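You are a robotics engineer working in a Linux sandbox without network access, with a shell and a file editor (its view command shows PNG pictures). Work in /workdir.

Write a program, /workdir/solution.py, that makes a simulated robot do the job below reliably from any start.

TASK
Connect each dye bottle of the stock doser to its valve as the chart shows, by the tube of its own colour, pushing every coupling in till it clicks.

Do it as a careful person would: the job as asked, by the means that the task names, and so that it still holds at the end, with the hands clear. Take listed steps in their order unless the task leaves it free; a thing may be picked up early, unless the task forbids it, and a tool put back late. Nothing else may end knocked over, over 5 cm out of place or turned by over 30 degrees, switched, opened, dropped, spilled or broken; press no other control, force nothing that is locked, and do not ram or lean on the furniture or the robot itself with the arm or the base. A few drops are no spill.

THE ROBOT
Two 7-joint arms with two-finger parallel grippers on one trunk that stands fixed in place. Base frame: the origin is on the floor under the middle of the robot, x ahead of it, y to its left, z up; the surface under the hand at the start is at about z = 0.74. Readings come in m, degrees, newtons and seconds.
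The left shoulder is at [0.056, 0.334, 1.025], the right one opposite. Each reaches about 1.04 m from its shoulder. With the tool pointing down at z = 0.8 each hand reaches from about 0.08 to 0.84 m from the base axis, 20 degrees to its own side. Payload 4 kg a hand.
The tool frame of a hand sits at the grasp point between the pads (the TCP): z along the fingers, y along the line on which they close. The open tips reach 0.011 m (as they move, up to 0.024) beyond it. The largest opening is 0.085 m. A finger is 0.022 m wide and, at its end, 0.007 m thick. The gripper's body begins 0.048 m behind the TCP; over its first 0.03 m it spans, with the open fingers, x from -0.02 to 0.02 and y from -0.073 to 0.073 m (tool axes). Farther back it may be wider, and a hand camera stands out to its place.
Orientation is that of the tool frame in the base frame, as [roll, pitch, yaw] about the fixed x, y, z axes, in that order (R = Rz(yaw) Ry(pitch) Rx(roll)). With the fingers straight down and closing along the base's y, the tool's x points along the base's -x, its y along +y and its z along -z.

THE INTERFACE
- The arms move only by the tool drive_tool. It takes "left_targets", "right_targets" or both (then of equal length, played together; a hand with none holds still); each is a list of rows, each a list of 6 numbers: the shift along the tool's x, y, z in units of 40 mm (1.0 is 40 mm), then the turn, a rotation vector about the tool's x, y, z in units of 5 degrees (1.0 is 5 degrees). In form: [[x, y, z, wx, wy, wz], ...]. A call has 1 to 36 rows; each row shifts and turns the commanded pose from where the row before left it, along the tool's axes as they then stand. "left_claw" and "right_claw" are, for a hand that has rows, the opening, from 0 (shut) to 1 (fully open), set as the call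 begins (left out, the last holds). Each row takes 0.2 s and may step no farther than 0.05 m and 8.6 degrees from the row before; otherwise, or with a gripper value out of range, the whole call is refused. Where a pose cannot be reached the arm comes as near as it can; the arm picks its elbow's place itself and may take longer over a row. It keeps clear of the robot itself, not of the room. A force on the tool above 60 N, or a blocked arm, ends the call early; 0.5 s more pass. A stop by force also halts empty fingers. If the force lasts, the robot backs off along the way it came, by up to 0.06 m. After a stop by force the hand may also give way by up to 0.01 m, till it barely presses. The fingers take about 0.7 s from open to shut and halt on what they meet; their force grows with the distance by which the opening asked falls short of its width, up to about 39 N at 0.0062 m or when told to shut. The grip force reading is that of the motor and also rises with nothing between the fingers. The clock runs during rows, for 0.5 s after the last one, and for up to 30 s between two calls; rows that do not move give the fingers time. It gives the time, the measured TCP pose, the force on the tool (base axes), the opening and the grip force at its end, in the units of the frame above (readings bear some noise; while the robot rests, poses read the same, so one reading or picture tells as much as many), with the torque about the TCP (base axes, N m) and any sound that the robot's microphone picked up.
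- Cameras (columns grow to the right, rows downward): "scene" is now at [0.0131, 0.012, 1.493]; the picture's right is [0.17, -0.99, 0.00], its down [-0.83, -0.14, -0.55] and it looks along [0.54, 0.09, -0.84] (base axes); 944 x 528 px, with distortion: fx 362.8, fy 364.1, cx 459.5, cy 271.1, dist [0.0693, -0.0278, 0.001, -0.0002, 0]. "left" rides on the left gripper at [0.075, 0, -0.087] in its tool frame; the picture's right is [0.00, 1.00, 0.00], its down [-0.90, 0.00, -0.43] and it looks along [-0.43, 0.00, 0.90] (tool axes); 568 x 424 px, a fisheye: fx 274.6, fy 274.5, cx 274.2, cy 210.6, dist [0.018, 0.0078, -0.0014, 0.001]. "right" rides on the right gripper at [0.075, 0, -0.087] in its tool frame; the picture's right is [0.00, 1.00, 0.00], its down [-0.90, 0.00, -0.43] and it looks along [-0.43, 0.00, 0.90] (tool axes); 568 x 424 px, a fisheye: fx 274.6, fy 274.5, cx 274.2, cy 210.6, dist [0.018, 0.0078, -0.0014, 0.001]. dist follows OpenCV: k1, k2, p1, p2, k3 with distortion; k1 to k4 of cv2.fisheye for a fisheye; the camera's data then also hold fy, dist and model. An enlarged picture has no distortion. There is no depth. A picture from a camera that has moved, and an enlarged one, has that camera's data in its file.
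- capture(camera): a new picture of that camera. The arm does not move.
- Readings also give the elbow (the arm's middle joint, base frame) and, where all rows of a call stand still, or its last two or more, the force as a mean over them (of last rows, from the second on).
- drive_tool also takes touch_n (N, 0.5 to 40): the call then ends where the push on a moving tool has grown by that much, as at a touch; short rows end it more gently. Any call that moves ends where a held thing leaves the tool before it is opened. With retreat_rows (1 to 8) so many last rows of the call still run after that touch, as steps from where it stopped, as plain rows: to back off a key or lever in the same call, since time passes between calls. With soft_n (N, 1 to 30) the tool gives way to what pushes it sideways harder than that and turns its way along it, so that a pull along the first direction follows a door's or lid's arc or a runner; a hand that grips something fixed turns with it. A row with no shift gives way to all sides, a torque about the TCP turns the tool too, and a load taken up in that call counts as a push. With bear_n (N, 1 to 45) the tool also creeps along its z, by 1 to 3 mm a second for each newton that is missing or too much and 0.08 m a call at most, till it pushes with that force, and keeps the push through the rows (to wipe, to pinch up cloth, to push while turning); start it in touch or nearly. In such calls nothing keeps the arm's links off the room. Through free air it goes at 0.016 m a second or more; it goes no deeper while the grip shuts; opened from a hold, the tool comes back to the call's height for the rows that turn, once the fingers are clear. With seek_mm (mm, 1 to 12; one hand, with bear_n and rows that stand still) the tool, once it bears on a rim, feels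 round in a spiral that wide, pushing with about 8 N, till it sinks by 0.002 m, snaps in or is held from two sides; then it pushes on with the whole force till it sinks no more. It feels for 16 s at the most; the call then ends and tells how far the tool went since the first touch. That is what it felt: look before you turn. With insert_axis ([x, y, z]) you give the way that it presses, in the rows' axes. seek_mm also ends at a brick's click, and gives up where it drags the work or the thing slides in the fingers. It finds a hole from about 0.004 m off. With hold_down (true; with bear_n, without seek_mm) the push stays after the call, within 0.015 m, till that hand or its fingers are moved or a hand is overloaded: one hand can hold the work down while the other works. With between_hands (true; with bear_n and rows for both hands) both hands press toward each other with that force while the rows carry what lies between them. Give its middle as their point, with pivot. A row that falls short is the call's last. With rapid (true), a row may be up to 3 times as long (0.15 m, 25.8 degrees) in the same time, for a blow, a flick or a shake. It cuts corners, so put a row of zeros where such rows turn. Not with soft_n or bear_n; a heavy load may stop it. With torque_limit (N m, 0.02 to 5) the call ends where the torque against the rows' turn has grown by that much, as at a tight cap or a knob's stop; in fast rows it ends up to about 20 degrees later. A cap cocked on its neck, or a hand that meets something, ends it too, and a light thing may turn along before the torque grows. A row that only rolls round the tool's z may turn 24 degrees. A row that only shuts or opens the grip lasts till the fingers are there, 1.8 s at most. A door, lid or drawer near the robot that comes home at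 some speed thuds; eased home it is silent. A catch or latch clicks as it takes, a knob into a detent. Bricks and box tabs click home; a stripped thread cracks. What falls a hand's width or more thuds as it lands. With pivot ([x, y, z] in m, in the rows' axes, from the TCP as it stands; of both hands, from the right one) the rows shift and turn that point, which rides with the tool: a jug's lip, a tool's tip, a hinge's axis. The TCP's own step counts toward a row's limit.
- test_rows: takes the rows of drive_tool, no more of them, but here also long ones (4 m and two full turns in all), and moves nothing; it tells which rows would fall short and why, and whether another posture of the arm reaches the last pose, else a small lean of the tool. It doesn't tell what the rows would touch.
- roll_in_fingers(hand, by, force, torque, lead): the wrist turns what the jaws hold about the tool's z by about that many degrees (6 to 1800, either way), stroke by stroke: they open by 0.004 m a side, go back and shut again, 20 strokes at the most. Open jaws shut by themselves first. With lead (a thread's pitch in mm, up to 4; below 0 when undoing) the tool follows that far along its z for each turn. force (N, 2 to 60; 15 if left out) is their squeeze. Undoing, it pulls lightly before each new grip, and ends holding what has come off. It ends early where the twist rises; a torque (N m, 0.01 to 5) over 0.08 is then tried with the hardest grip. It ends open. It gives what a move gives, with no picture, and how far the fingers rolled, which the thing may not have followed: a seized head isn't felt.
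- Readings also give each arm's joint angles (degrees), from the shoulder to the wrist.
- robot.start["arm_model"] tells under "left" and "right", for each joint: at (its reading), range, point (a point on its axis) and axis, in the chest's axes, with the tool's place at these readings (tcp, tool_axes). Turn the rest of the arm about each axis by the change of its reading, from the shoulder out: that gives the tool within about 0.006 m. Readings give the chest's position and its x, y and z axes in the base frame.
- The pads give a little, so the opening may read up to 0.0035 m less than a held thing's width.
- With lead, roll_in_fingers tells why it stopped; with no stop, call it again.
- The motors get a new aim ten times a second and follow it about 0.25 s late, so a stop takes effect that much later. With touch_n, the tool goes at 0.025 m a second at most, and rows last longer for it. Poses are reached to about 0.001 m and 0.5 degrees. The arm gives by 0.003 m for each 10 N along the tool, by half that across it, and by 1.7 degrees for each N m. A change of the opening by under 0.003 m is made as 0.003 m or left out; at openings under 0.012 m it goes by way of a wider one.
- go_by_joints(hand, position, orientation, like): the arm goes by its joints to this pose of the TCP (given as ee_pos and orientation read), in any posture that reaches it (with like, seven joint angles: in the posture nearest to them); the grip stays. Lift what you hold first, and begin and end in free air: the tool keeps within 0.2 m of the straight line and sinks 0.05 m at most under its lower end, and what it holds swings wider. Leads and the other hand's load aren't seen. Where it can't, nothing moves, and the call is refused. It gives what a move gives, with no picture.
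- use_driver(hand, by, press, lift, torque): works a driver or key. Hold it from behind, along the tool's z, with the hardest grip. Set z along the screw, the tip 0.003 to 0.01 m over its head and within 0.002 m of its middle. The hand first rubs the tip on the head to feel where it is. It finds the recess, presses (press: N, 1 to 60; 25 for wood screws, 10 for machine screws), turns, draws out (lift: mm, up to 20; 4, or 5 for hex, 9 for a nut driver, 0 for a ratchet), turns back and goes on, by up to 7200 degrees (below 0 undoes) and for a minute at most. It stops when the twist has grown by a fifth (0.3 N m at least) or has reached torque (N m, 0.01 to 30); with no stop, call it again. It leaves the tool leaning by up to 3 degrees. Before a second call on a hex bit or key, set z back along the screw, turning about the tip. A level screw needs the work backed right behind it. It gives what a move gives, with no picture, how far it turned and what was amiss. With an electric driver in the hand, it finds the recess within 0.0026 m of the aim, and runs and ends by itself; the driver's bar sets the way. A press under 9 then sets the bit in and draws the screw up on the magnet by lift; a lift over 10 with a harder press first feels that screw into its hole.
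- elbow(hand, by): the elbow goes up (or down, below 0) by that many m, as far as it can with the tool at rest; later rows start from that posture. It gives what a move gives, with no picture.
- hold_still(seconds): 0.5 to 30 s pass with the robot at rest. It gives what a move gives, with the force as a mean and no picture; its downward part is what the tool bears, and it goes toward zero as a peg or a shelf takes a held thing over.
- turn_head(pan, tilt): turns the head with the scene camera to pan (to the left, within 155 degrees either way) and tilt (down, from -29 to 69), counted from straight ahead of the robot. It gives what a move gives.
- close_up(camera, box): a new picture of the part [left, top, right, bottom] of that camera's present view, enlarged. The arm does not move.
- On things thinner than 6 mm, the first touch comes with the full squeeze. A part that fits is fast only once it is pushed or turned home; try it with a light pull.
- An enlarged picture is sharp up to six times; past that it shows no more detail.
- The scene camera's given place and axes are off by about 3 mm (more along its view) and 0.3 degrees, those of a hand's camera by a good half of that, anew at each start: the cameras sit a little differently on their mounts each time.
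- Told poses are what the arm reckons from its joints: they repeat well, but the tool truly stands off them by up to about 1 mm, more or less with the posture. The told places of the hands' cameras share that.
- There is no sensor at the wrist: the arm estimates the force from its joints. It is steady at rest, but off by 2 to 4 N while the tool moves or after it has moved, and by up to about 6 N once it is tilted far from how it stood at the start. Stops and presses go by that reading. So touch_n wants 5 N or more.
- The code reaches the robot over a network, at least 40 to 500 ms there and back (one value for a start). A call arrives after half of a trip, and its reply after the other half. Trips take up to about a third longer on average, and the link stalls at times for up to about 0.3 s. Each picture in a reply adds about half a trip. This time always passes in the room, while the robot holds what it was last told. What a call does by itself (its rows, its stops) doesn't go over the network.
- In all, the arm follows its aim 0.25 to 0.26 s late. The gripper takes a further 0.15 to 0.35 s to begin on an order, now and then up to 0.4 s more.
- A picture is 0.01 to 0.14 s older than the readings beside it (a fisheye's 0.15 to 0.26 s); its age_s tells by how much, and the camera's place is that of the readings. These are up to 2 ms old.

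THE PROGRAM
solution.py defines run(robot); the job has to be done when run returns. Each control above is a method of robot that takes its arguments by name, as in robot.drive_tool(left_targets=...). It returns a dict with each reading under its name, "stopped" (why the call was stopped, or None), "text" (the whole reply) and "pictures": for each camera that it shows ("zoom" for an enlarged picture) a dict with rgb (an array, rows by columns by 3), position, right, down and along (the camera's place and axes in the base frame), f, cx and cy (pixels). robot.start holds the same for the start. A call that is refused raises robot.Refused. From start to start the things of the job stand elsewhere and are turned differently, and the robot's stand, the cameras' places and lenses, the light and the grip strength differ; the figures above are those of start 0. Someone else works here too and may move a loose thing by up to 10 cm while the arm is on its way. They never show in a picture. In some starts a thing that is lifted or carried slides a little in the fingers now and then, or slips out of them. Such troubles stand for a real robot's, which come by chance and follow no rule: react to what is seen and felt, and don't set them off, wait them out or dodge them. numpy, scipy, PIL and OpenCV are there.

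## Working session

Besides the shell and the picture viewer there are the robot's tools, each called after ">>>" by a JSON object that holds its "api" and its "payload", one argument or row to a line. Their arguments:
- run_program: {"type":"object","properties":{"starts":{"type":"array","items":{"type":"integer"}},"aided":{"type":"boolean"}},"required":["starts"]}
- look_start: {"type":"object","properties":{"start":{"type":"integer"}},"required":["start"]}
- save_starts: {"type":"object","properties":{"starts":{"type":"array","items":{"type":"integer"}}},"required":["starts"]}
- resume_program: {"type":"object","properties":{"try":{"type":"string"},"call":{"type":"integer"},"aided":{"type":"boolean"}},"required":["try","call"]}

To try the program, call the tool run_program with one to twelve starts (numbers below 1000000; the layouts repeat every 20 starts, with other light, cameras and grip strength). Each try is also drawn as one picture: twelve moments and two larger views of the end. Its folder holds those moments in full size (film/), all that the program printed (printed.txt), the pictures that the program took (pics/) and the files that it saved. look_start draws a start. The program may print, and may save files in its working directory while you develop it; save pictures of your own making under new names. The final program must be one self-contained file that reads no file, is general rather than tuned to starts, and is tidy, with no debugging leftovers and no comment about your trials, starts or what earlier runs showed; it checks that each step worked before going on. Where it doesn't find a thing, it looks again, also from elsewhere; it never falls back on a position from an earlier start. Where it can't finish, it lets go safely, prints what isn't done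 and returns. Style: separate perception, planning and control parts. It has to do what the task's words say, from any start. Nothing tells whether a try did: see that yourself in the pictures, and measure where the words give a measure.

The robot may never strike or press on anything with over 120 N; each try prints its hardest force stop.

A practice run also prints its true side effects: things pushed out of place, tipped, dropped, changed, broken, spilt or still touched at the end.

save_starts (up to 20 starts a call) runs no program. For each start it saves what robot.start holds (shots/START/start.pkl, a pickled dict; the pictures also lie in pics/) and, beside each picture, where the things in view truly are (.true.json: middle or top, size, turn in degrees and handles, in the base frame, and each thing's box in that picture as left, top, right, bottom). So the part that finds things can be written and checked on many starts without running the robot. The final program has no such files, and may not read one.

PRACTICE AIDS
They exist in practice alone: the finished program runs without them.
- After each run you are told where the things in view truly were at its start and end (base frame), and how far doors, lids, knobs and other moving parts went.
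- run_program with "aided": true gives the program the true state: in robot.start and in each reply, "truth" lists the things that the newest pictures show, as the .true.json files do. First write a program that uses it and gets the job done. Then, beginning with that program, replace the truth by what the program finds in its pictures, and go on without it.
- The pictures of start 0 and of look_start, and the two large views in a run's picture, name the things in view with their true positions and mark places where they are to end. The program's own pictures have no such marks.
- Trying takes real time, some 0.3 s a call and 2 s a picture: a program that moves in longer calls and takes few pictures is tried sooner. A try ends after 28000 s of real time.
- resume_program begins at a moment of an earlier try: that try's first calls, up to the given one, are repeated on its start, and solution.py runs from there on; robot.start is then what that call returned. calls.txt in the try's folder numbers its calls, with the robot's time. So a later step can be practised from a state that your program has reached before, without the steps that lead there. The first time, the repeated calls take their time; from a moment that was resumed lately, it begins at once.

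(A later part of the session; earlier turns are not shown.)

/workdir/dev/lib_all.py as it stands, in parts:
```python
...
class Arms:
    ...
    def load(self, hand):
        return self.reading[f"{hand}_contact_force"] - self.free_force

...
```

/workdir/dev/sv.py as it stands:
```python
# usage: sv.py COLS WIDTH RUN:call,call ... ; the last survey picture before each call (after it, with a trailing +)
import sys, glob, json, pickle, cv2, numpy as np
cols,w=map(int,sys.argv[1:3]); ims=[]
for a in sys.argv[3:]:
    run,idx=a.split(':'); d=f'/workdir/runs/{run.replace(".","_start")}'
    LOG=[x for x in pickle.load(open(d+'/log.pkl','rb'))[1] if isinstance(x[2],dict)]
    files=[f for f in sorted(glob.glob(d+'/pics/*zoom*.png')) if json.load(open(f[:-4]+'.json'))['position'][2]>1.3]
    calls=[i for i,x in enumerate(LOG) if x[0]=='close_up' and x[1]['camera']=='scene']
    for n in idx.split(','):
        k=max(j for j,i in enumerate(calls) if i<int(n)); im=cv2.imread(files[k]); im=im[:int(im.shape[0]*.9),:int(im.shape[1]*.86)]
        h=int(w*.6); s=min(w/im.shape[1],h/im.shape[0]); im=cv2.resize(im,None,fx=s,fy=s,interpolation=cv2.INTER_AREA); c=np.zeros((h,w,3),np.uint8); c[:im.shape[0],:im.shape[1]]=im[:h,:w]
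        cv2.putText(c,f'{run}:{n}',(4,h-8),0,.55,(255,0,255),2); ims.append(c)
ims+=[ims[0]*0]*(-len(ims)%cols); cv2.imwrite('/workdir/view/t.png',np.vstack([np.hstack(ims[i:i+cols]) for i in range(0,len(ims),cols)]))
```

```bash
cd /workdir && cat > /tmp/fit.py <<'E'
import numpy as np,pickle
R=pickle.load(open('/tmp/herr.pkl','rb'))
R=[r for r in R if not (r[0]=='021_start40' and r[3]=='yellow' and r[8]>5) and not (r[0]=='020_start29' and r[8]<-7.5)]
A=np.array([r[4:] for r in R]); ga,gz,td,a,d=A.T; left=np.array([r[2]=='l' for r in R])
def ev(name,est):
    e=est-td; tip=gz-33*np.sin(np.radians(e))
    print('%-28s ddip mean %.2f sd %.2f | tip mean %.2f sd %.2f | tip>1.2 %d tip<-1.8 %d ddip<-1.5 %d'%(name,e.mean(),e.std(),tip.mean(),tip.std(),(tip>1.2).sum(),(tip<-1.8).sum(),(e<-1.5).sum()))
print(len(A),'gz',gz.mean(),gz.std(),'left',gz[left].mean(),td[left].mean(),'right',gz[~left].mean(),td[~left].mean())
ev('geo',0*d); ev('020',np.where((abs(a)>3)|(abs(d)>4),d,.5*d)); ev('021',.85*(d+.45*np.clip(a,-4,4)))
for k in (.3,.45,.6,.8):
    x=d+k*np.clip(a,-4,4); w=np.polyfit(x,td,1); print(k,w)
    ev('lin',np.polyval(w,x))
    for b in (.7,1.0,1.3): ev(f'  .85x+{b}',.85*x+b)
    for t in (.7,1.5): ev(f'  soft{t}',np.sign(x+.7)*np.maximum(abs(x+.7)-t,0)+.5)
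print('ahead: true',(-ga).mean(),ga.std(), np.polyfit(a,-ga,1))
E
python /tmp/fit.py
```

```text
189 gz -0.13915343915343914 0.7298991180212318 left -0.1841269841269841 -0.8095238095238095 right -0.11666666666666665 0.15873015873015872
geo                          ddip mean 0.16 sd 2.05 | tip mean -0.23 sd 1.64 | tip>1.2 20 tip<-1.8 19 ddip<-1.5 25
020                          ddip mean -0.44 sd 1.31 | tip mean 0.12 sd 0.99 | tip>1.2 21 tip<-1.8 7 ddip<-1.5 31
021                          ddip mean -0.52 sd 0.98 | tip mean 0.16 sd 0.96 | tip>1.2 17 tip<-1.8 8 ddip<-1.5 26
0.3 [0.78315496 0.46554475]
lin                          ddip mean -0.00 sd 1.05 | tip mean -0.14 sd 0.99 | tip>1.2 10 tip<-1.8 10 ddip<-1.5 16
  .85x+0.7                   ddip mean 0.18 sd 1.06 | tip mean -0.24 sd 0.97 | tip>1.2 8 tip<-1.8 12 ddip<-1.5 9
  .85x+1.0                   ddip mean 0.48 sd 1.06 | tip mean -0.42 sd 0.97 | tip>1.2 5 tip<-1.8 15 ddip<-1.5 1
  .85x+1.3                   ddip mean 0.78 sd 1.06 | tip mean -0.59 sd 0.97 | tip>1.2 1 tip<-1.8 17 ddip<-1.5 1
  soft0.7                    ddip mean 0.53 sd 0.95 | tip mean -0.45 sd 0.93 | tip>1.2 1 tip<-1.8 16 ddip<-1.5 3
  soft1.5                    ddip mean 0.51 sd 1.06 | tip mean -0.43 sd 1.04 | tip>1.2 7 tip<-1.8 17 ddip<-1.5 6
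0.45 [0.83958796 0.51077708]
lin                          ddip mean -0.00 sd 0.98 | tip mean -0.14 sd 0.96 | tip>1.2 8 tip<-1.8 11 ddip<-1.5 10
  .85x+0.7                   ddip mean 0.18 sd 0.98 | tip mean -0.24 sd 0.96 | tip>1.2 7 tip<-1.8 11 ddip<-1.5 5
  .85x+1.0                   ddip mean 0.48 sd 0.98 | tip mean -0.42 sd 0.96 | tip>1.2 4 tip<-1.8 15 ddip<-1.5 1
  .85x+1.3                   ddip mean 0.78 sd 0.98 | tip mean -0.59 sd 0.96 | tip>1.2 1 tip<-1.8 15 ddip<-1.5 1
  soft0.7                    ddip mean 0.54 sd 0.90 | tip mean -0.45 sd 0.94 | tip>1.2 1 tip<-1.8 15 ddip<-1.5 3
  soft1.5                    ddip mean 0.52 sd 1.07 | tip mean -0.44 sd 1.07 | tip>1.2 6 tip<-1.8 17 ddip<-1.5 4
0.6 [0.87527486 0.53932062]
lin                          ddip mean -0.00 sd 0.95 | tip mean -0.14 sd 0.96 | tip>1.2 8 tip<-1.8 10 ddip<-1.5 7
  .85x+0.7                   ddip mean 0.18 sd 0.95 | tip mean -0.24 sd 0.97 | tip>1.2 6 tip<-1.8 11 ddip<-1.5 5
  .85x+1.0                   ddip mean 0.48 sd 0.95 | tip mean -0.42 sd 0.97 | tip>1.2 3 tip<-1.8 15 ddip<-1.5 2
  .85x+1.3                   ddip mean 0.78 sd 0.95 | tip mean -0.59 sd 0.97 | tip>1.2 2 tip<-1.8 15 ddip<-1.5 1
  soft0.7                    ddip mean 0.55 sd 0.89 | tip mean -0.45 sd 0.95 | tip>1.2 2 tip<-1.8 14 ddip<-1.5 3
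  soft1.5                    ddip mean 0.53 sd 1.11 | tip mean -0.45 sd 1.10 | tip>1.2 7 tip<-1.8 20 ddip<-1.5 6
0.8 [0.87667793 0.54026254]
lin                          ddip mean 0.00 sd 1.01 | tip mean -0.14 sd 1.01 | tip>1.2 10 tip<-1.8 10 ddip<-1.5 10
  .85x+0.7                   ddip mean 0.18 sd 1.01 | tip mean -0.24 sd 1.02 | tip>1.2 4 tip<-1.8 12 ddip<-1.5 7
  .85x+1.0                   ddip mean 0.48 sd 1.01 | tip mean -0.42 sd 1.02 | tip>1.2 3 tip<-1.8 15 ddip<-1.5 3
  .85x+1.3                   ddip mean 0.78 sd 1.01 | tip mean -0.59 sd 1.02 | tip>1.2 3 tip<-1.8 17 ddip<-1.5 1
  soft0.7                    ddip mean 0.55 sd 0.93 | tip mean -0.46 sd 1.00 | tip>1.2 2 tip<-1.8 16 ddip<-1.5 5
  soft1.5                    ddip mean 0.55 sd 1.16 | tip mean -0.45 sd 1.14 | tip>1.2 8 tip<-1.8 21 ddip<-1.5 6
ahead: true 0.708994708994709 1.5734145610500707 [0.01677321 0.70879947]
```

```bash
cd /workdir && python dev/brief.py '021_start40' | cut -c1-2500; python dev/sheet.py 4 460 021.40:hand:3,4,5,6,7,8,9,10
```

```text
== 021_start40 t=1998 | 1#20 blaV r-90 body1.1 p22 | 2#63 blaB r-83 p21 | 3#107 yelV r-94 SEEK p30NOCLICK | 4#157 yelV r-242 !yellow is not where it was seen | 5#174 yelV r-92 SEEK p29NOCLICK | 6#221 yelV r-68 body2.4 !did not shut cleanly on yellow t !did not shut cleanly on yellow t | 7#241 yelV r-61 body3.3 !did not shut cleanly on yellow t !did not shut cleanly on yellow t | 8#261 drawyel r-50 !there is no room for at yellow t | 9#276 yelV r-239 !yellow is not where it was seen | 10#293 yelV r-67 !yellow is not where it was seen | 11#308 drawyel r-61 !there is no room for at yellow t | 12#323 bluB l86 p21 | 13#364 bluV l102 p22 | 14#407 yelV r-142 !yellow is not where it was seen | 15#422 yelV r40 body4.6 laid | 16#445 yelV l67 p19 | 17#488 yelB l-47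 !yellow is not where it was seen | 18#507 yelB l-45 !yellow is not where it was seen | 19#526 drawyel r72 !there is no room for at yellow t | 20#545 yelB l-44 !yellow is not where it was seen | 21#564 yelB l-45 !yellow is not where it was seen | 22#583 drawyel r72 tube3.3 laid | 23#606 yelB l224 tube2.2 laid | 24#631 yelB l228 SEEK DOSER5 DOSER10 DOSER15 p26NOCLICK | #689 HOLD p36NOCLICK !yellow did not go home laid | 26#730 yelB l0 tube3.2 !left arm was stopped: stopped in !left arm was stopped: stopped in !left arm was stopped: stopped in | 27#755 drawyel r-30 tube2.1 !right arm was stopped: stopped i !right arm was stopped: stopped i laid | 28#781 shelterred l92 pin1.5 laid | 29#804 yelB l43 !yellow is not where it was seen | 30#819 shelterred l94 laid
    Not done: the red tube at its bottle, the red tube at its valve, the yellow tube at its bottle.
```

View /workdir/view/t.png

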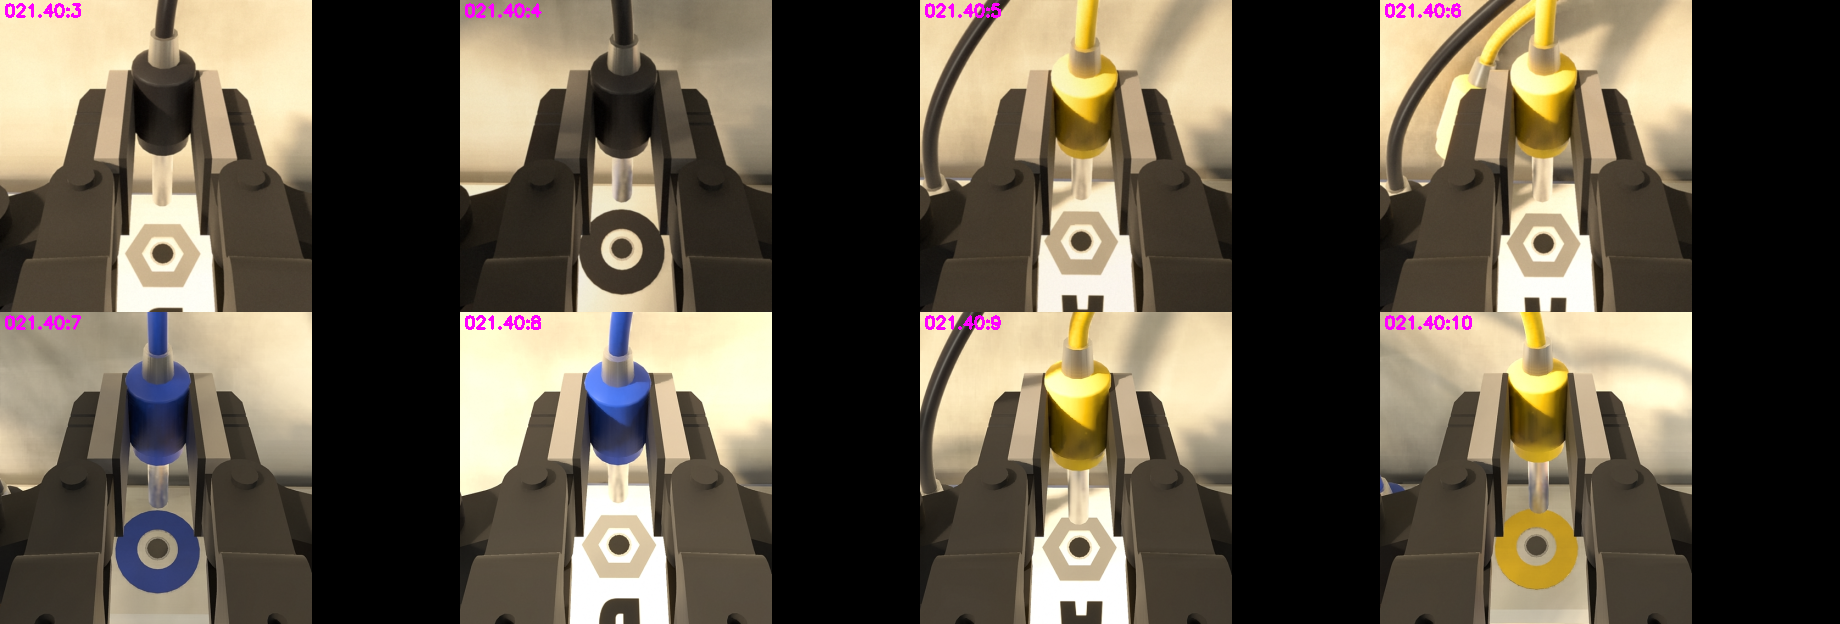

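```bash
cd /workdir && cat src/c_see.py; grep -n "def sample" -A14 src/b_see.py; grep -n "def colour_" -A25 src/b_see.py | head -80
```

```text
@dataclass(frozen=True, eq=False)
class Piece:
    """A straight piece of a tube or coupling: its middle, and its heading and dip toward the pin."""
    colour: str
    centre: np.ndarray
    heading: float
    dip: float = 0.0

    def at(self, along, aside=0.0):
        return (self.centre + np.multiply.outer(along, direction(self.heading, self.dip))
                + np.multiply.outer(aside, unit(self.heading + 90)))

    def part(self, along):
        return Piece(self.colour, self.at(along), self.heading, self.dip)

    def local(self, points):
        """How far points lie along its axis and beside it, as seen from above."""
        offset = np.asarray(points)[..., :2] - self.centre[:2]
        return offset @ unit(self.heading)[:2], offset @ unit(self.heading + 90)[:2]


@dataclass(frozen=True, eq=False)
class Coupling(Piece):
    """A coupling, placed by the middle of its body; `score` tells how well it fits the pictures."""
    score: float = 0.0

    @property
    def height(self):
        """How high its lowest point lies above the table."""
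        edges = self.at(np.array([BODY_REAR, BODY_FRONT - 0.003, PIN_TIP]))[:, 2]
        return (edges - (BODY_RADIUS, BODY_RADIUS, PIN_RADIUS)).min() - TABLE_Z

    def covers(self, points, margin):
        """Which points lie, seen from above, on its body or within a margin of it."""
        along, aside = self.local(points)
        return ((along > BODY_REAR - margin) & (along < BODY_FRONT + margin)
                & (np.abs(aside) < BODY_RADIUS + margin))

    def body_beads(self):
        """Its body's skin as the middles of beads that are as thick as a tube."""
        turns = np.radians(np.arange(0.0, 360.0, 30.0))[:, None]
        ring = np.cos(turns) * unit(self.heading + 90) + np.sin(turns) * direction(
            self.heading, self.dip - 90)
        axis = self.at(span(BODY_REAR + TUBE_RADIUS, BODY_FRONT - TUBE_RADIUS, 0.0025))
        return (axis[:, None] + (BODY_RADIUS - TUBE_RADIUS) * ring).reshape(-1, 3)

    def beads(self):
        return np.r_[self.body_beads(), self.at(span(FERRULE_END, PIN_TIP - TUBE_RADIUS, 0.001))]


class TableView:
    """A picture redrawn as seen from straight above, in the plane of the lying couplings' axes.

    `blockers` are sets of points whose hulls hide the table from the camera.
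    """
    LEVEL = TABLE_Z + BODY_RADIUS
    BODY = grid(span(-0.011, 0.014, 0.005), span(-0.0075, 0.0075, 0.00375))
    FLANKS = grid(span(-0.009, 0.009, 0.006), [-0.011, -0.0097, 0.0097, 0.011])
    ENDS = np.r_[grid([0.0195, 0.021], [-0.006, 0.0, 0.006]),
                 grid([-0.0165, -0.018], [-0.007, 0.007]), [(-0.0185, 0.0)] * 2]
    PIN = grid(span(0.023, 0.043, 0.004), [0.0])
    PIN_SIDES = grid(span(0.023, 0.041, 0.003), [-0.003, -0.001, 0.001, 0.003])
    TUBE = grid(span(-0.037, -0.025, 0.004), [-0.001, 0.001])

    def __init__(self, picture, middle, half, step, blockers):
        self.camera = picture.position
        self.step, self.origin = step, np.asarray(middle[:2]) - half
        xs, ys = (np.arange(0, 2 * extent, step) for extent in np.broadcast_to(half, 2))
        self.points = (grid(xs, ys, [self.LEVEL]) + (*self.origin, 0)).reshape(len(xs), len(ys), 3)
        pixels = picture.project(self.points)
        self.rgb = sample(picture.rgb, pixels)
        white = local_white(self.rgb, int(0.044 / step))
        self.ratio = self.rgb / white
        self.valid = picture.contains(pixels) & ~self._hidden(blockers)
        lit = white.max(-1) > 0.3 * np.median(white.max(-1)[self.valid])
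        self.dyes = {colour: share * (self.valid & lit)
                     for colour, share in dye_maps(self.ratio).items()}
        self.tint = np.clip(sum(self.dyes.values()), 0, 1)
        grey = self.blurred(self.ratio.mean(-1), 0.0005)
        self.slopes = np.dstack([cv2.Sobel(grey, cv2.CV_32F, *way) / (8000 * step)
                                 for way in ((0, 1), (1, 0))])

    def _hidden(self, blockers):
        hidden = np.zeros(self.rgb.shape[:2], np.uint8)
        for points in blockers:
            lowered = np.minimum(points, (np.inf, np.inf, self.camera[2] - 0.02))
            outline = self.cells(self.flat(lowered))
            cv2.fillConvexPoly(hidden, cv2.convexHull(np.int32(outline)), 1)
        return cv2.dilate(hidden, np.ones((int(0.008 / self.step) | 1,) * 2, np.uint8)) > 0

    def blurred(self, image, radius):
        return cv2.GaussianBlur(image, (0, 0), radius / self.step)

    def flat(self, points):
        """Where the camera's rays through these points pass the view's plane."""
        rays = points - self.camera
        return self.camera + rays * (self.LEVEL - self.camera[2]) / rays[..., 2:]

    def cells(self, points):
        return ((np.asarray(points)[..., :2] - self.origin) / self.step)[..., ::-1]

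    def warp(self, corner, step):
        """The affine map to the view's cells from those of a level grid with this corner."""
        first, second = self.cells(self.flat(np.array([corner, corner + (step, step, 0)])))
        return np.c_[np.diag(second - first), first]

    def read(self, image, points):
        return sample(np.asarray(image, np.float32), self.cells(points))

    def fit(self, colour, poses):
        """How well poses (x, y, z, heading, dip) fit a coupling of this colour."""
        centre, left, reach = poses[:, :3], unit(poses[:, 3] + 90), 0.01
        middle = self.cells(self.flat(centre))
        frame = np.float32(np.stack([(self.cells(self.flat(centre + reach * way)) - middle) / reach
                                     for way in (direction(poses[:, 3], poses[:, 4]), left)]
                                    + [middle], 1))

        def values(image, model):
            return sample(image, np.float32(np.c_[model, np.ones(len(model))]) @ frame)

        dye = self.dyes[colour]
        sideways = values(self.slopes, self.PIN_SIDES) @ np.float32(left[:, :2, None])
        streaks = np.abs(np.median(sideways.reshape(len(poses), -1, 4), 1)).mean(1)
        return (values(dye, self.BODY).mean(1) - 0.45 * values(dye, self.FLANKS).mean(1)
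                - 0.45 * values(dye, self.ENDS).mean(1) + 0.3 * values(dye, self.TUBE).mean(1)
                - 0.2 * values(self.tint, self.PIN).mean(1) + 0.25 * np.minimum(streaks / 0.08, 1))

    def couplings(self, colour, count, least=0.8):
        """Up to `count` couplings of a colour, taken to lie flat on the table, best first."""
        stride = max(1, round(0.002 / self.step))
        filled = self.blurred(self.dyes[colour], 0.004)[::stride, ::stride].ravel()
        order = np.argsort(-filled)[:min(1500, (filled > 0.6).sum())]
        if not len(order) or not count:
            return []
        places = self.points[::stride, ::stride].reshape(-1, 3)[order]
        turns = grid(np.arange(-180.0, 180.0, 10.0), [0.0])
        poses = np.c_[np.repeat(places, len(turns), 0), np.tile(turns, (len(places), 1))]
        values, found = self.fit(colour, poses), []
        while len(found) < count and values.max() > least - 0.2:
            first = np.argmax(values)
            pose, value = climb(partial(self.fit, colour), poses[first], (0.001, 0.001, 0, 3, 0), 3)
            coupling = Coupling(colour, pose[:3], wrap(pose[3]), 0.0, value)
            values[first] = values[coupling.covers(poses, 0.006)] = 0
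            if value > least:
                found.append(coupling)
        return found

    def trace(self, coupling):
        """Points 5 mm apart along the tube that leaves a coupling, as far as it can be followed."""
        dye = self.blurred(self.dyes[coupling.colour], 0.0012)
        others = np.float32(self.tint - self.dyes[coupling.colour] > 0.5)
        bends, strides = grid(span(-36, 36, 3), span(-24, 24, 12)).T, span(0.004, 0.02, 0.004)
        point = self.flat(coupling.at(FERRULE_END - 0.005))
        heading, path, unseen = coupling.heading + 180, [point], 0
        while len(path) * 0.005 < TUBE_LENGTH - 0.01 and unseen < 6:
            ways = heading + bends[0][:, None] + bends[1][:, None] * (strides - 0.004) / 0.016
            probes = point + np.cumsum(0.004 * unit(ways), 1)
            fit = (self.read(dye, probes) + 0.3 * self.read(others, probes)).mean(1)
            heading += bends[0][np.argmax(fit - 0.003 * np.abs(bends[0])
                                          - 0.002 * np.abs(bends[1]))]
            point = point + 0.005 * unit(heading)
            unseen = 0 if self.read(dye, point) > 0.3 else unseen + 1
            path.append(point)
        return np.array(path[:max(len(path) - unseen, 1)])

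    def tubes(self, couplings):
        """The mask of the tubes, without these couplings' bodies and the shadows beside things."""
        tinted = sum(self.dyes[colour] for colour in COLOURS if colour != "black") > 0.5
        smooth = self.blurred(self.ratio, 0.0007)
        dark = (self.dyes["black"] > 0.9) & (smooth[..., 2] > 1.01 * smooth[..., 0])
        dark &= ~ndimage.binary_dilation(tinted, iterations=round(0.002 / self.step))
        mask = ndimage.binary_opening(tinted | dark, np.ones((round(0.002 / self.step),) * 2))
        for coupling in couplings:
            mask &= ~coupling.covers(self.points, 0.004)
        return mask


class CloseView:
    """A patch of the table, seen from several sides, so that heights can be told."""
    HALF, STEP = 0.07, 0.001
    HEIGHTS = TABLE_Z + span(-0.0035, 0.0645, 0.002)

    def __init__(self, views, middle):
        self.views, self.middle = views, middle
        self.couplings = [found for colour in COLOURS for found in self._couplings(colour)]
        self.tubes = self._tubes()

    def _fit(self, colour, poses):
        return np.mean([view.fit(colour, poses) for view in self.views], 0)

    def _raised(self, guess, camera):
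        """A coupling moved along a camera's ray to where all the views agree best."""
        fit = partial(self._fit, guess.colour)
        ray = (camera - guess.centre) / (camera[2] - guess.centre[2])
        trials = grid(span(-0.02, 0.05, 0.002), guess.heading + span(-9, 9, 3), span(-30, 30, 10))
        poses = np.c_[guess.centre + trials[:, :1] * ray, trials[:, 1:]]
        pose, value = climb(fit, poses[np.argmax(fit(poses))], (0.0006, 0.0006, 0.0012, 1.5, 4), 3)
        return Coupling(guess.colour, pose[:3], wrap(pose[3]), pose[4], value)

    def _settled(self, coupling):
        """A coupling that nearly lies on the table, set down on it."""
        level = replace(coupling, dip=coupling.dip if abs(coupling.dip) > 4 else 0.0)
        if not -0.007 < level.height < 0.003:
            return coupling
        start = (*(level.centre - level.height * UP), level.heading, level.dip)
        pose, _ = climb(partial(self._fit, level.colour), start, (0.0005, 0.0005, 0, 1, 0), 2)
        return replace(level, centre=pose[:3], heading=wrap(pose[3]))

    def _couplings(self, colour):
        found = []
        for view in self.views:
            for guess in view.couplings(colour, 2, 0.65):
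                if any(other.covers(guess.centre + other.centre - view.flat(other.centre), -0.003)
                       and abs(wrap(other.heading - guess.heading)) < 15 for other in found):
                    continue
                found.append(self._raised(guess, view.camera))
        best = []
        for find in sorted(found, key=lambda item: -item.score):
            if find.score > 0.75 and not any(other.covers(find.centre, 0.005) for other in best):
                best.append(find)
        return [self._settled(coupling) for coupling in best[:2]]

    def _ridges(self, view):
        """For each colour: a view's tube middles, where it may miss tubes, and miss low ones."""
        blind = np.zeros((len(COLOURS), *view.valid.shape), np.uint8)
        for coupling in self.couplings:
            outline = cv2.convexHull(np.int32(view.cells(view.flat(coupling.body_beads()))))
            for colour in (coupling.colour, "black"):
                cv2.polylines(blind[COLOURS.index(colour)], [outline], True, 1,
                              round(0.007 / view.step))
            cv2.fillConvexPoly(blind[COLOURS.index(coupling.colour)], outline, 1)
        blind = np.dstack(blind | ~view.valid)
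        ridges = view.blurred(np.dstack([view.dyes[colour] for colour in COLOURS]) * (1 - blind),
                              0.002)
        crossed = ramp(ridges.sum(-1, keepdims=True) - ridges, 0.1, 0.4)
        return [ridges] + [np.maximum(ridges, 0.4 * np.maximum(crossed, unseen))
                           for unseen in (blind, blind.max(-1, keepdims=True))]

    def _tubes(self):
        """For each colour, points on its tubes' middle lines that the views agree on."""
        count = round(2 * self.HALF / self.STEP)
        corners = np.c_[np.tile(self.middle[:2] - self.HALF, (len(self.HEIGHTS), 1)), self.HEIGHTS]
        warps = {view: [view.warp(corner, self.STEP) for corner in corners] for view in self.views}

        def spread(view, image):
            return np.array([cv2.warpAffine(image, warp, (count, count),
                                            flags=cv2.INTER_LINEAR | cv2.WARP_INVERSE_MAP)
                             for warp in warps[view]])

        def best_on_ray(view):
            return spread(view, np.max([cv2.warpAffine(layer, warp, view.valid.shape[::-1])
                                        for layer, warp in zip(agreed, warps[view])], 0))

        shown, possible, if_low = np.swapaxes([[spread(view, image) for image in self._ridges(view)]
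                                               for view in self.views], 0, 1)
        low = self.HEIGHTS < TABLE_Z + 2 * BODY_RADIUS
        possible[:, low] = if_low[:, low]
        agreed = possible.mean(0) * ((shown > 0.42).sum(0) >= 2) * (possible.min(0) > 0.3)
        peaks = ((agreed > 0) & (agreed > 0.97 * ndimage.maximum_filter(agreed, (11, 3, 3, 1)))
                 & (np.sum([agreed > 0.95 * best_on_ray(view) for view in self.views], 0) >= 2))
        layer, row, column, colour = np.nonzero(peaks)
        points = corners[layer] + self.STEP * np.c_[row, column, 0 * row]
        points[points[:, 2] < TABLE_Z + 0.0035, 2] = TABLE_Z + TUBE_RADIUS
        return {name: points[(colour == index) & (layer > 0)] for index, name in enumerate(COLOURS)}

    def coupling_like(self, seen):
        """The coupling that was seen from afar, or None."""
        same = [found for found in self.couplings if found.colour == seen.colour
                and level_distance(found.centre, seen.centre) < 0.03
                and abs(wrap(found.heading - seen.heading)) < 35]
        return min(same, key=lambda found: level_distance(found.centre, seen.centre), default=None)

    def pieces_like(self, seen, reach):
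        """Straight pieces of tube within reach of a piece that run the same way."""
        cloud, pieces = self.tubes[seen.colour], []
        for point in cloud[level_distance(cloud, seen.centre) < reach]:
            around = cloud[np.linalg.norm(cloud - point, axis=1) < 0.012]
            centre = around.mean(0)
            if len(around) < 12 or any(np.linalg.norm(centre - piece.centre) < 0.007
                                       for piece in pieces):
                continue
            _, spread, (way, *_) = np.linalg.svd(around - centre, full_matrices=False)
            way *= np.sign(way @ unit(seen.heading))
            if spread[1] < 0.35 * spread[0] and way @ unit(seen.heading) > 0.75:
                pieces.append(Piece(seen.colour, centre, heading_of(way),
                                    -np.degrees(np.arcsin(way[2]))))
        return pieces

    def beads(self, piece, own):
        """All that lies round a piece, but for its own line of tube and its `own` coupling."""
        parts = [*self.tubes.items(),
                 *((other.colour, other.beads()) for other in self.couplings if other is not own)]
        way, beads = direction(piece.heading, piece.dip), []
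        for colour, points in parts:
            offset = points - piece.centre
            along = offset @ way
            apart = np.linalg.norm((offset - np.outer(along, way)) * (1, 1, 0.6), axis=1)
            beads.append(points[(colour != piece.colour) | (apart > 0.004 + 0.1 * np.abs(along))])
        beads = np.concatenate(beads)
        return beads[level_distance(beads, piece.centre) < 0.045]


@dataclass(frozen=True)
class Scene:
    """What lies on the table: loose couplings, plugged ones by slot, and the tubes from each."""
    view: TableView
    loose: list
    plugged: dict
    traces: dict

    def ends(self, colour):
        return [end for end in self.traces if end.colour == colour]

    def partner(self, piece):
        return next((end for end in self.ends(piece.colour) if end is not piece), None)


def doser_blockers(doser, plugged):
    return [doser.corners(box) for box in (*DOSER_BOXES, *map(plug_box, plugged))]


def table_view(picture, doser, plugged, hands):
    """The table before the doser, as far as the doser and the hands don't hide it."""
    return TableView(picture, doser.world((-0.04, 0.2, 0)), np.array([0.32, 0.47]), 0.001,
                     hands + doser_blockers(doser, plugged))


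def read_scene(views, doser, dyes):
    """The scene with these dyes in the sockets; each colour comes from the view that shows most."""
    plugged = {slot: Coupling(dye, doser.socket(slot, BODY_FRONT), doser.heading)
               for slot, dye in dyes.items()}
    traces = {}
    for colour in COLOURS:
        finds = {view: view.couplings(colour, 2 - list(dyes.values()).count(colour))
                 for view in views}
        best = max(finds, key=lambda view: len(finds[view]))
        traces.update({end: best.trace(end) for end in finds[best]})
    loose = list(traces)
    traces.update({end: views[0].trace(end) for end in plugged.values()})
    return Scene(views[0], loose, plugged, traces)


5:def sample(image, pixels):
6-    """Bilinear values of an image at an array of (column, row) pixels."""
7-    flat = np.asarray(pixels, np.float32).reshape(-1, 2)
8-    count, width = len(flat), 1024
9-    padded = np.zeros((-(-count // width) * width, 2), np.float32)
10-    padded[:count] = flat
11-    values = cv2.remap(image, padded.reshape(-1, width, 2), None, cv2.INTER_LINEAR,
12-                       borderMode=cv2.BORDER_REPLICATE)
13-    return values.reshape((-1,) + image.shape[2:])[:count].reshape(
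14-        np.shape(pixels)[:-1] + image.shape[2:])
15-
16-
17-class Picture:
18-    """A picture with its camera's model; `shift` corrects the camera's told place."""
19-
```

```bash
cd /workdir && python dev/sv.py 3 620 021.40:107,157,174,221,488,583; cat dev/t_close.py dev/t_hold2.py dev/ld.py
```

```text
from looks import *; import sys; L=lib(); ims=[]
for k in looks(L,sys.argv[1]):
    t=time.time(); C=close(L,k); s=k['seen']; out=''
    for c in C.couplings:
        if c.colour!=s.colour or L.level_distance(c.centre,s.centre)>0.03: continue
        T=min((t for t in k['truth'] if c.colour in t['name']),key=lambda t:np.linalg.norm(t['centre']-c.at(.0115)))
        e=(c.at(.0115)-T['centre'])*1e3
        out+=f" [s{c.score:.2f} e({e@L.unit(c.heading):.1f},{e@L.unit(c.heading+90):.1f},{e[2]:.1f}) z{T['centre'][2]} dip {c.dip:.0f} t{T['tilt']}]"
    print(k['tag'],len(k['pics']),s.colour,out,f'{time.time()-t:.1f}s'); ims.append(drawclose(L,C,k))
tile(ims[:20],5)
from ld import *
import sys
L=lib()
from scipy.spatial.transform import Rotation as R
def pose_of(r,h):
    A=R.from_euler('xyz',r[h+'_orientation'],degrees=True).as_matrix()
    hd=L.heading_of(A[:,1])-90; lean=np.degrees(np.arctan2(A[:,2]@L.unit(hd),-A[2,2]))
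    return L.Pose(np.array(r[h+'_ee_pos']),hd,lean),A
E=[]
for d in sorted(glob.glob('/workdir/runs/'+sys.argv[1])):
    st,log=pickle.load(open(d+'/log.pkl','rb'))
    zs=sorted(glob.glob(d+'/pics/*zoom*.png')); k=0; last=st
    for n,kw,r in log:
        if n in('drive_tool','go_by_joints') and isinstance(r,dict): last=r
        if n=='close_up':
            f=zs[k]; k+=1; h=kw['camera']
            if h=='scene' or last[h+'_grip_force']<10: continue
            data=loadpic(f); P,A=pose_of(last,h)
            a=L.camera_aside(L.Picture(data),P)
            t=min([t for t in last['truth'] if t['name'].endswith('coupling')],key=lambda t:np.linalg.norm(t['centre']-P.position))
            loc=(t['centre']-P.position)@A
            H=L.Hold(np.array([loc[0]+0.01125,0,loc[2]-0.0024]),12.)
            pic=L.Picture(data,A@(0,a,0))
            level=R.from_euler('y',-12,degrees=True).as_matrix()*(-1,1,-1)
            row=[]
            for (a0,u,sg) in ((-0.0215,0.0025,1),(-0.0135,0.004,-1),(0.0165,0.0075,1)):
                g=L.grid(L.span(a0-0.007,a0+0.007,0.0001),L.span(-0.0012,0.0012,0.0004),[u])
                rgb=np.log(pic.colours(P.world(H.offset+g@level)).reshape(-1,7,3).mean(1)+12)
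                grey=rgb.min(-1)-(t['name'][:5]!='black')*rgb.max(-1)
                sl=L.ndimage.gaussian_filter1d(grey,4,order=1)*10*sg
                row+=[(np.argmax(sl)-70)*0.1,sl.max()]
            E.append(row); print(d[-6:],t['name'][:5],np.round(row,2))
E=np.array(E); print(E.mean(0).round(2),E.std(0).round(2))
import glob, pickle, time, numpy as np, cv2, json, os
def lib(upto='z'):
    src=''.join(open(f).read() for f in sorted(glob.glob('/workdir/src/*.py')))
    open('/workdir/dev/lib_all.py','w').write(src)
    import importlib, lib_all; return importlib.reload(lib_all)
def survey(s): return pickle.load(open(f'/workdir/runs/010_start{s}/survey.pkl','rb'))
def truth(s): return json.load(open(f'/workdir/shots/{s}/pics/000_scene.true.json'))['things']
def loadpic(f):
    c={k:(np.array(v) if isinstance(v,list) else v) for k,v in json.load(open(f[:-4]+'.json')).items()}
    c['rgb']=cv2.imread(f)[:,:,::-1].copy(); return c
```

View /workdir/view/t.png

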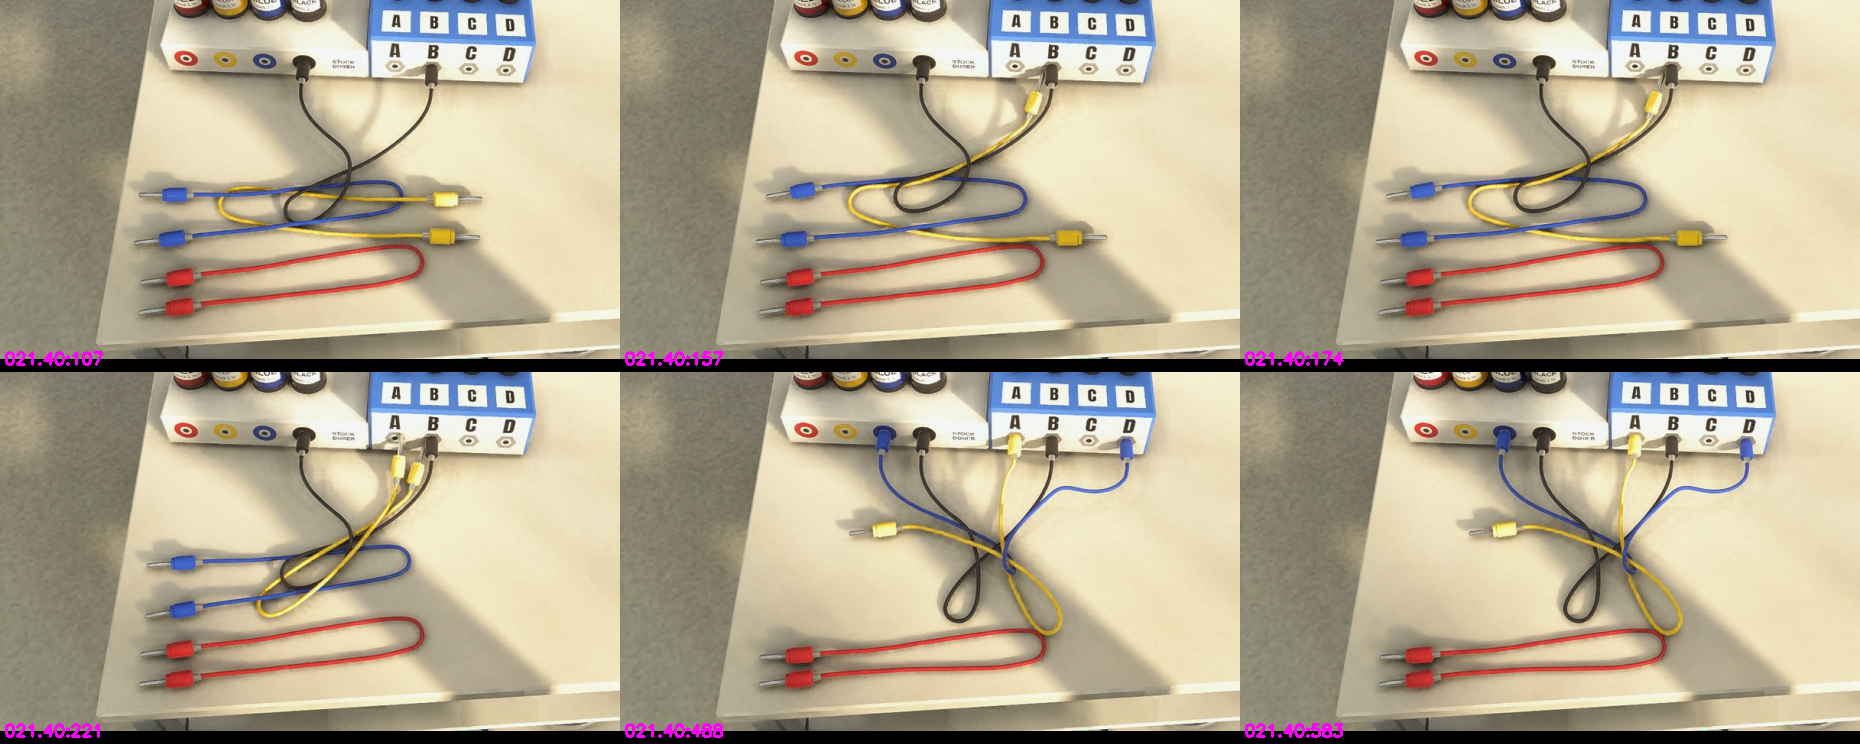

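```bash
cd /workdir && cat dev/looks.py; grep -n "def local_white" -B2 -A45 src/b_see.py
```

```text
from ld import *; import re
from scipy.spatial.transform import Rotation as R
def looks(L,pat,nviews=3):
    """yields dicts for each group of hand captures before a look_down"""
    for d in sorted(glob.glob(f'/workdir/runs/{pat}')):
        st,LOG=pickle.load(open(d+'/log.pkl','rb')); N=open(d+'/notes.txt').read()
        files=sorted(f for f in glob.glob(d+'/pics/*.png') if ('left' in f or 'right' in f) and '000_' not in f)
        caps=[i for i,(n,kw,q) in enumerate(LOG) if n=='capture' and kw['camera']!='scene']
        assert len(files)==len(caps); F=dict(zip(caps,files))
        m=re.search(r'measure_doser\[\] -> None D\((.*?)\)\[\[.*?\] \[(.*?)\] \[(.*?)\]\]',N)
        doser=L.Doser(*eval(m[1])); off=dict(left=np.array(m[2].split(),float),right=np.array(m[3].split(),float)); plugged=[]; last=0
        for l in N.split('\n'):
            m=re.search(r'survey.*plugged (\[.*?\])',l)
            if m: plugged=eval(m[1]); last=int(re.match(r'#\d+-(\d+)',l)[1])
            m=re.match(r'#\d+-(\d+) look_down\[(\w+) (\w+)\((.*?),s',l)
            if not m: continue
            hand=m[2]; x,y,h=eval(m[4]); idx=[i for i in caps if last<=i<int(m[1])]; last=int(m[1]); pics=[]; T={}
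            for i in idx:
                q=next(q for n,kw,q in LOG[i::-1] if n=='drive_tool'); A=R.from_euler('xyz',q[hand+'_orientation'],degrees=True).as_matrix()
                pics.append((L.Picture(loadpic(F[i]),A@off[hand]),np.array(q[hand+'_ee_pos'])+L.FINGERS@A.T))
                T.update({(t['name'],tuple(t['centre'])):t for t in LOG[i][2].get('truth',[]) if 'coupling' in t['name']})
            yield dict(tag=d.split('/')[-1].replace('_start','.')+f'#{idx[0]}',hand=hand,doser=doser,plugged=plugged,seen=L.Coupling(m[3],np.array([x,y,.7485]),float(h)),pics=pics[:nviews],truth=list(T.values()))
def close(L,k):
    V=[L.TableView(p,k['seen'].centre,0.125,0.0006,[f]+L.doser_blockers(k['doser'],k['plugged'])) for p,f in k['pics']]
    return L.CloseView(V,k['seen'].centre)
def drawclose(L,C,k,size=380):
    V=C.views[min(1,len(C.views)-1)]; im=np.uint8(V.rgb[:,:,::-1]).copy(); im[~V.valid]//=2
    for c,P in C.tubes.items():
        for p in P[np.argsort(P[:,2])]:
            col=cv2.applyColorMap(np.uint8([[np.clip((p[2]-.74)/.036*255,0,255)]]),cv2.COLORMAP_TURBO)[0,0].tolist()
            u=V.cells(V.flat(p)); cv2.circle(im,(int(u[0]),int(u[1])),1,(0,255,0) if p[2]<.7455 else (255,255,255) if p[2]<.751 else (255,0,255) if p[2]<.765 else (255,255,0),-1)
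    for c in C.couplings:
        a,b=V.cells(V.flat(c.at(np.array([-.0215,.0445])))); cv2.line(im,tuple(map(int,a)),tuple(map(int,b)),(0,128,255),1)
    im=cv2.resize(im[55:-55,55:-55][::-1,::-1],(size,size)); cv2.putText(im,k['tag'],(3,14),0,.5,(0,0,0),1); return im
def tile(ims,n,path='/workdir/view/t.png'):
    ims=ims+[ims[0]*0]*(-len(ims)%n); cv2.imwrite(path,np.vstack([np.hstack(ims[i:i+n]) for i in range(0,len(ims),n)]))
def drawgrasp(L,C,g,im_fn=None,size=380,tag=''):
    V=C.views[1]; im=np.uint8(V.rgb[:,:,::-1]).copy(); im[~V.valid]//=2
    for c,P in C.tubes.items():
        for p in P[np.argsort(P[:,2])]:
            u=V.cells(V.flat(p)); cv2.circle(im,(int(u[0]),int(u[1])),0,(0,255,0) if p[2]<.7455 else (255,255,255) if p[2]<.751 else (255,0,255) if p[2]<.765 else (255,255,0),-1)
    for c in C.couplings:
        a,b=V.cells(V.flat(c.at(np.array([-.0215,.0445])))); cv2.line(im,tuple(map(int,a)),tuple(map(int,b)),(0,128,255),1)
    if g:
        for s in (1,-1):
            o=g.opening/2; Q=g.pose.world([(x,s*y,.024) for x,y in ((-.011,o),(.011,o),(.011,o+.0075),(-.011,o+.0075))])
            cv2.polylines(im,[np.int32(V.cells(V.flat(Q)))],True,(255,0,0),1)
        tag+=f' r{g.handle.radius*1e3:.1f} d{(.024-g.pose.local(g.handle.piece.centre)[2])*1e3:.1f} l{g.pose.lean:.0f} r{g.pose.roll:.0f} c{g.cost:.1f}'
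    m=im.shape[0]//2-125; im=cv2.resize(im[m:-m,m:-m][::-1,::-1],(size,size)); cv2.putText(im,tag,(3,14),0,.45,(0,0,0),1); return im
78-
79-
80:def local_white(rgb, reach):
81-    """The background's colour, with everything darker and narrower than `reach` pixels gone."""
82-    shrink = max(1, reach // 14)
83-    small = cv2.resize(rgb, None, fx=1 / shrink, fy=1 / shrink, interpolation=cv2.INTER_AREA) + 1
84-    kernel = cv2.getStructuringElement(cv2.MORPH_ELLIPSE, (reach // shrink | 1,) * 2)
85-    lowest = small.min(-1, keepdims=True)
86-    level = cv2.blur(cv2.morphologyEx(lowest, cv2.MORPH_CLOSE, kernel), (3, 3))[..., None]
87-    plain = np.minimum(lowest / level, 1) ** 12 + 1e-9
88-    hue = cv2.GaussianBlur(np.concatenate([small / lowest * plain, plain], -1), (0, 0),
89-                           reach / shrink / 5)
90-    return np.maximum(cv2.resize(level * hue[..., :3] / hue[..., 3:], rgb.shape[1::-1]), 20)
91-
92-
93-@dataclass(frozen=True)
94-class Doser:
95-    """The middle of the foot of the doser's face, and the heading that leads into its sockets."""
96-    x: float
97-    y: float
98-    heading: float
99-
100-    @property
101-    def axes(self):
102-        return np.stack([unit(self.heading + 90), -unit(self.heading), UP])
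103-
104-    def world(self, local):
105-        return np.asarray(local) @ self.axes + (self.x, self.y, TABLE_Z)
106-
107-    def local(self, world):
108-        return (np.asarray(world) - (self.x, self.y, TABLE_Z)) @ self.axes.T
109-
110-    def socket(self, slot, out=0.0):
111-        return self.world((slot, out, SOCKET_HEIGHT))
112-
113-    def corners(self, box):
114-        return self.world(grid(*zip(*box)))
115-
116-
117-def plug_box(slot):
118-    """The room that a plugged coupling takes, in the doser's frame."""
119-    return ((slot - BODY_RADIUS, 0.0, SOCKET_HEIGHT - BODY_RADIUS),
120-            (slot + BODY_RADIUS, BODY_FRONT - FERRULE_END, SOCKET_HEIGHT + BODY_RADIUS))
121-
122-
123-def face_ring(slot, radius, count=8):
124-    turn = np.linspace(0, 2 * np.pi, count, endpoint=False)
125-    return np.stack([slot + radius * np.cos(turn), 0 * turn,
```

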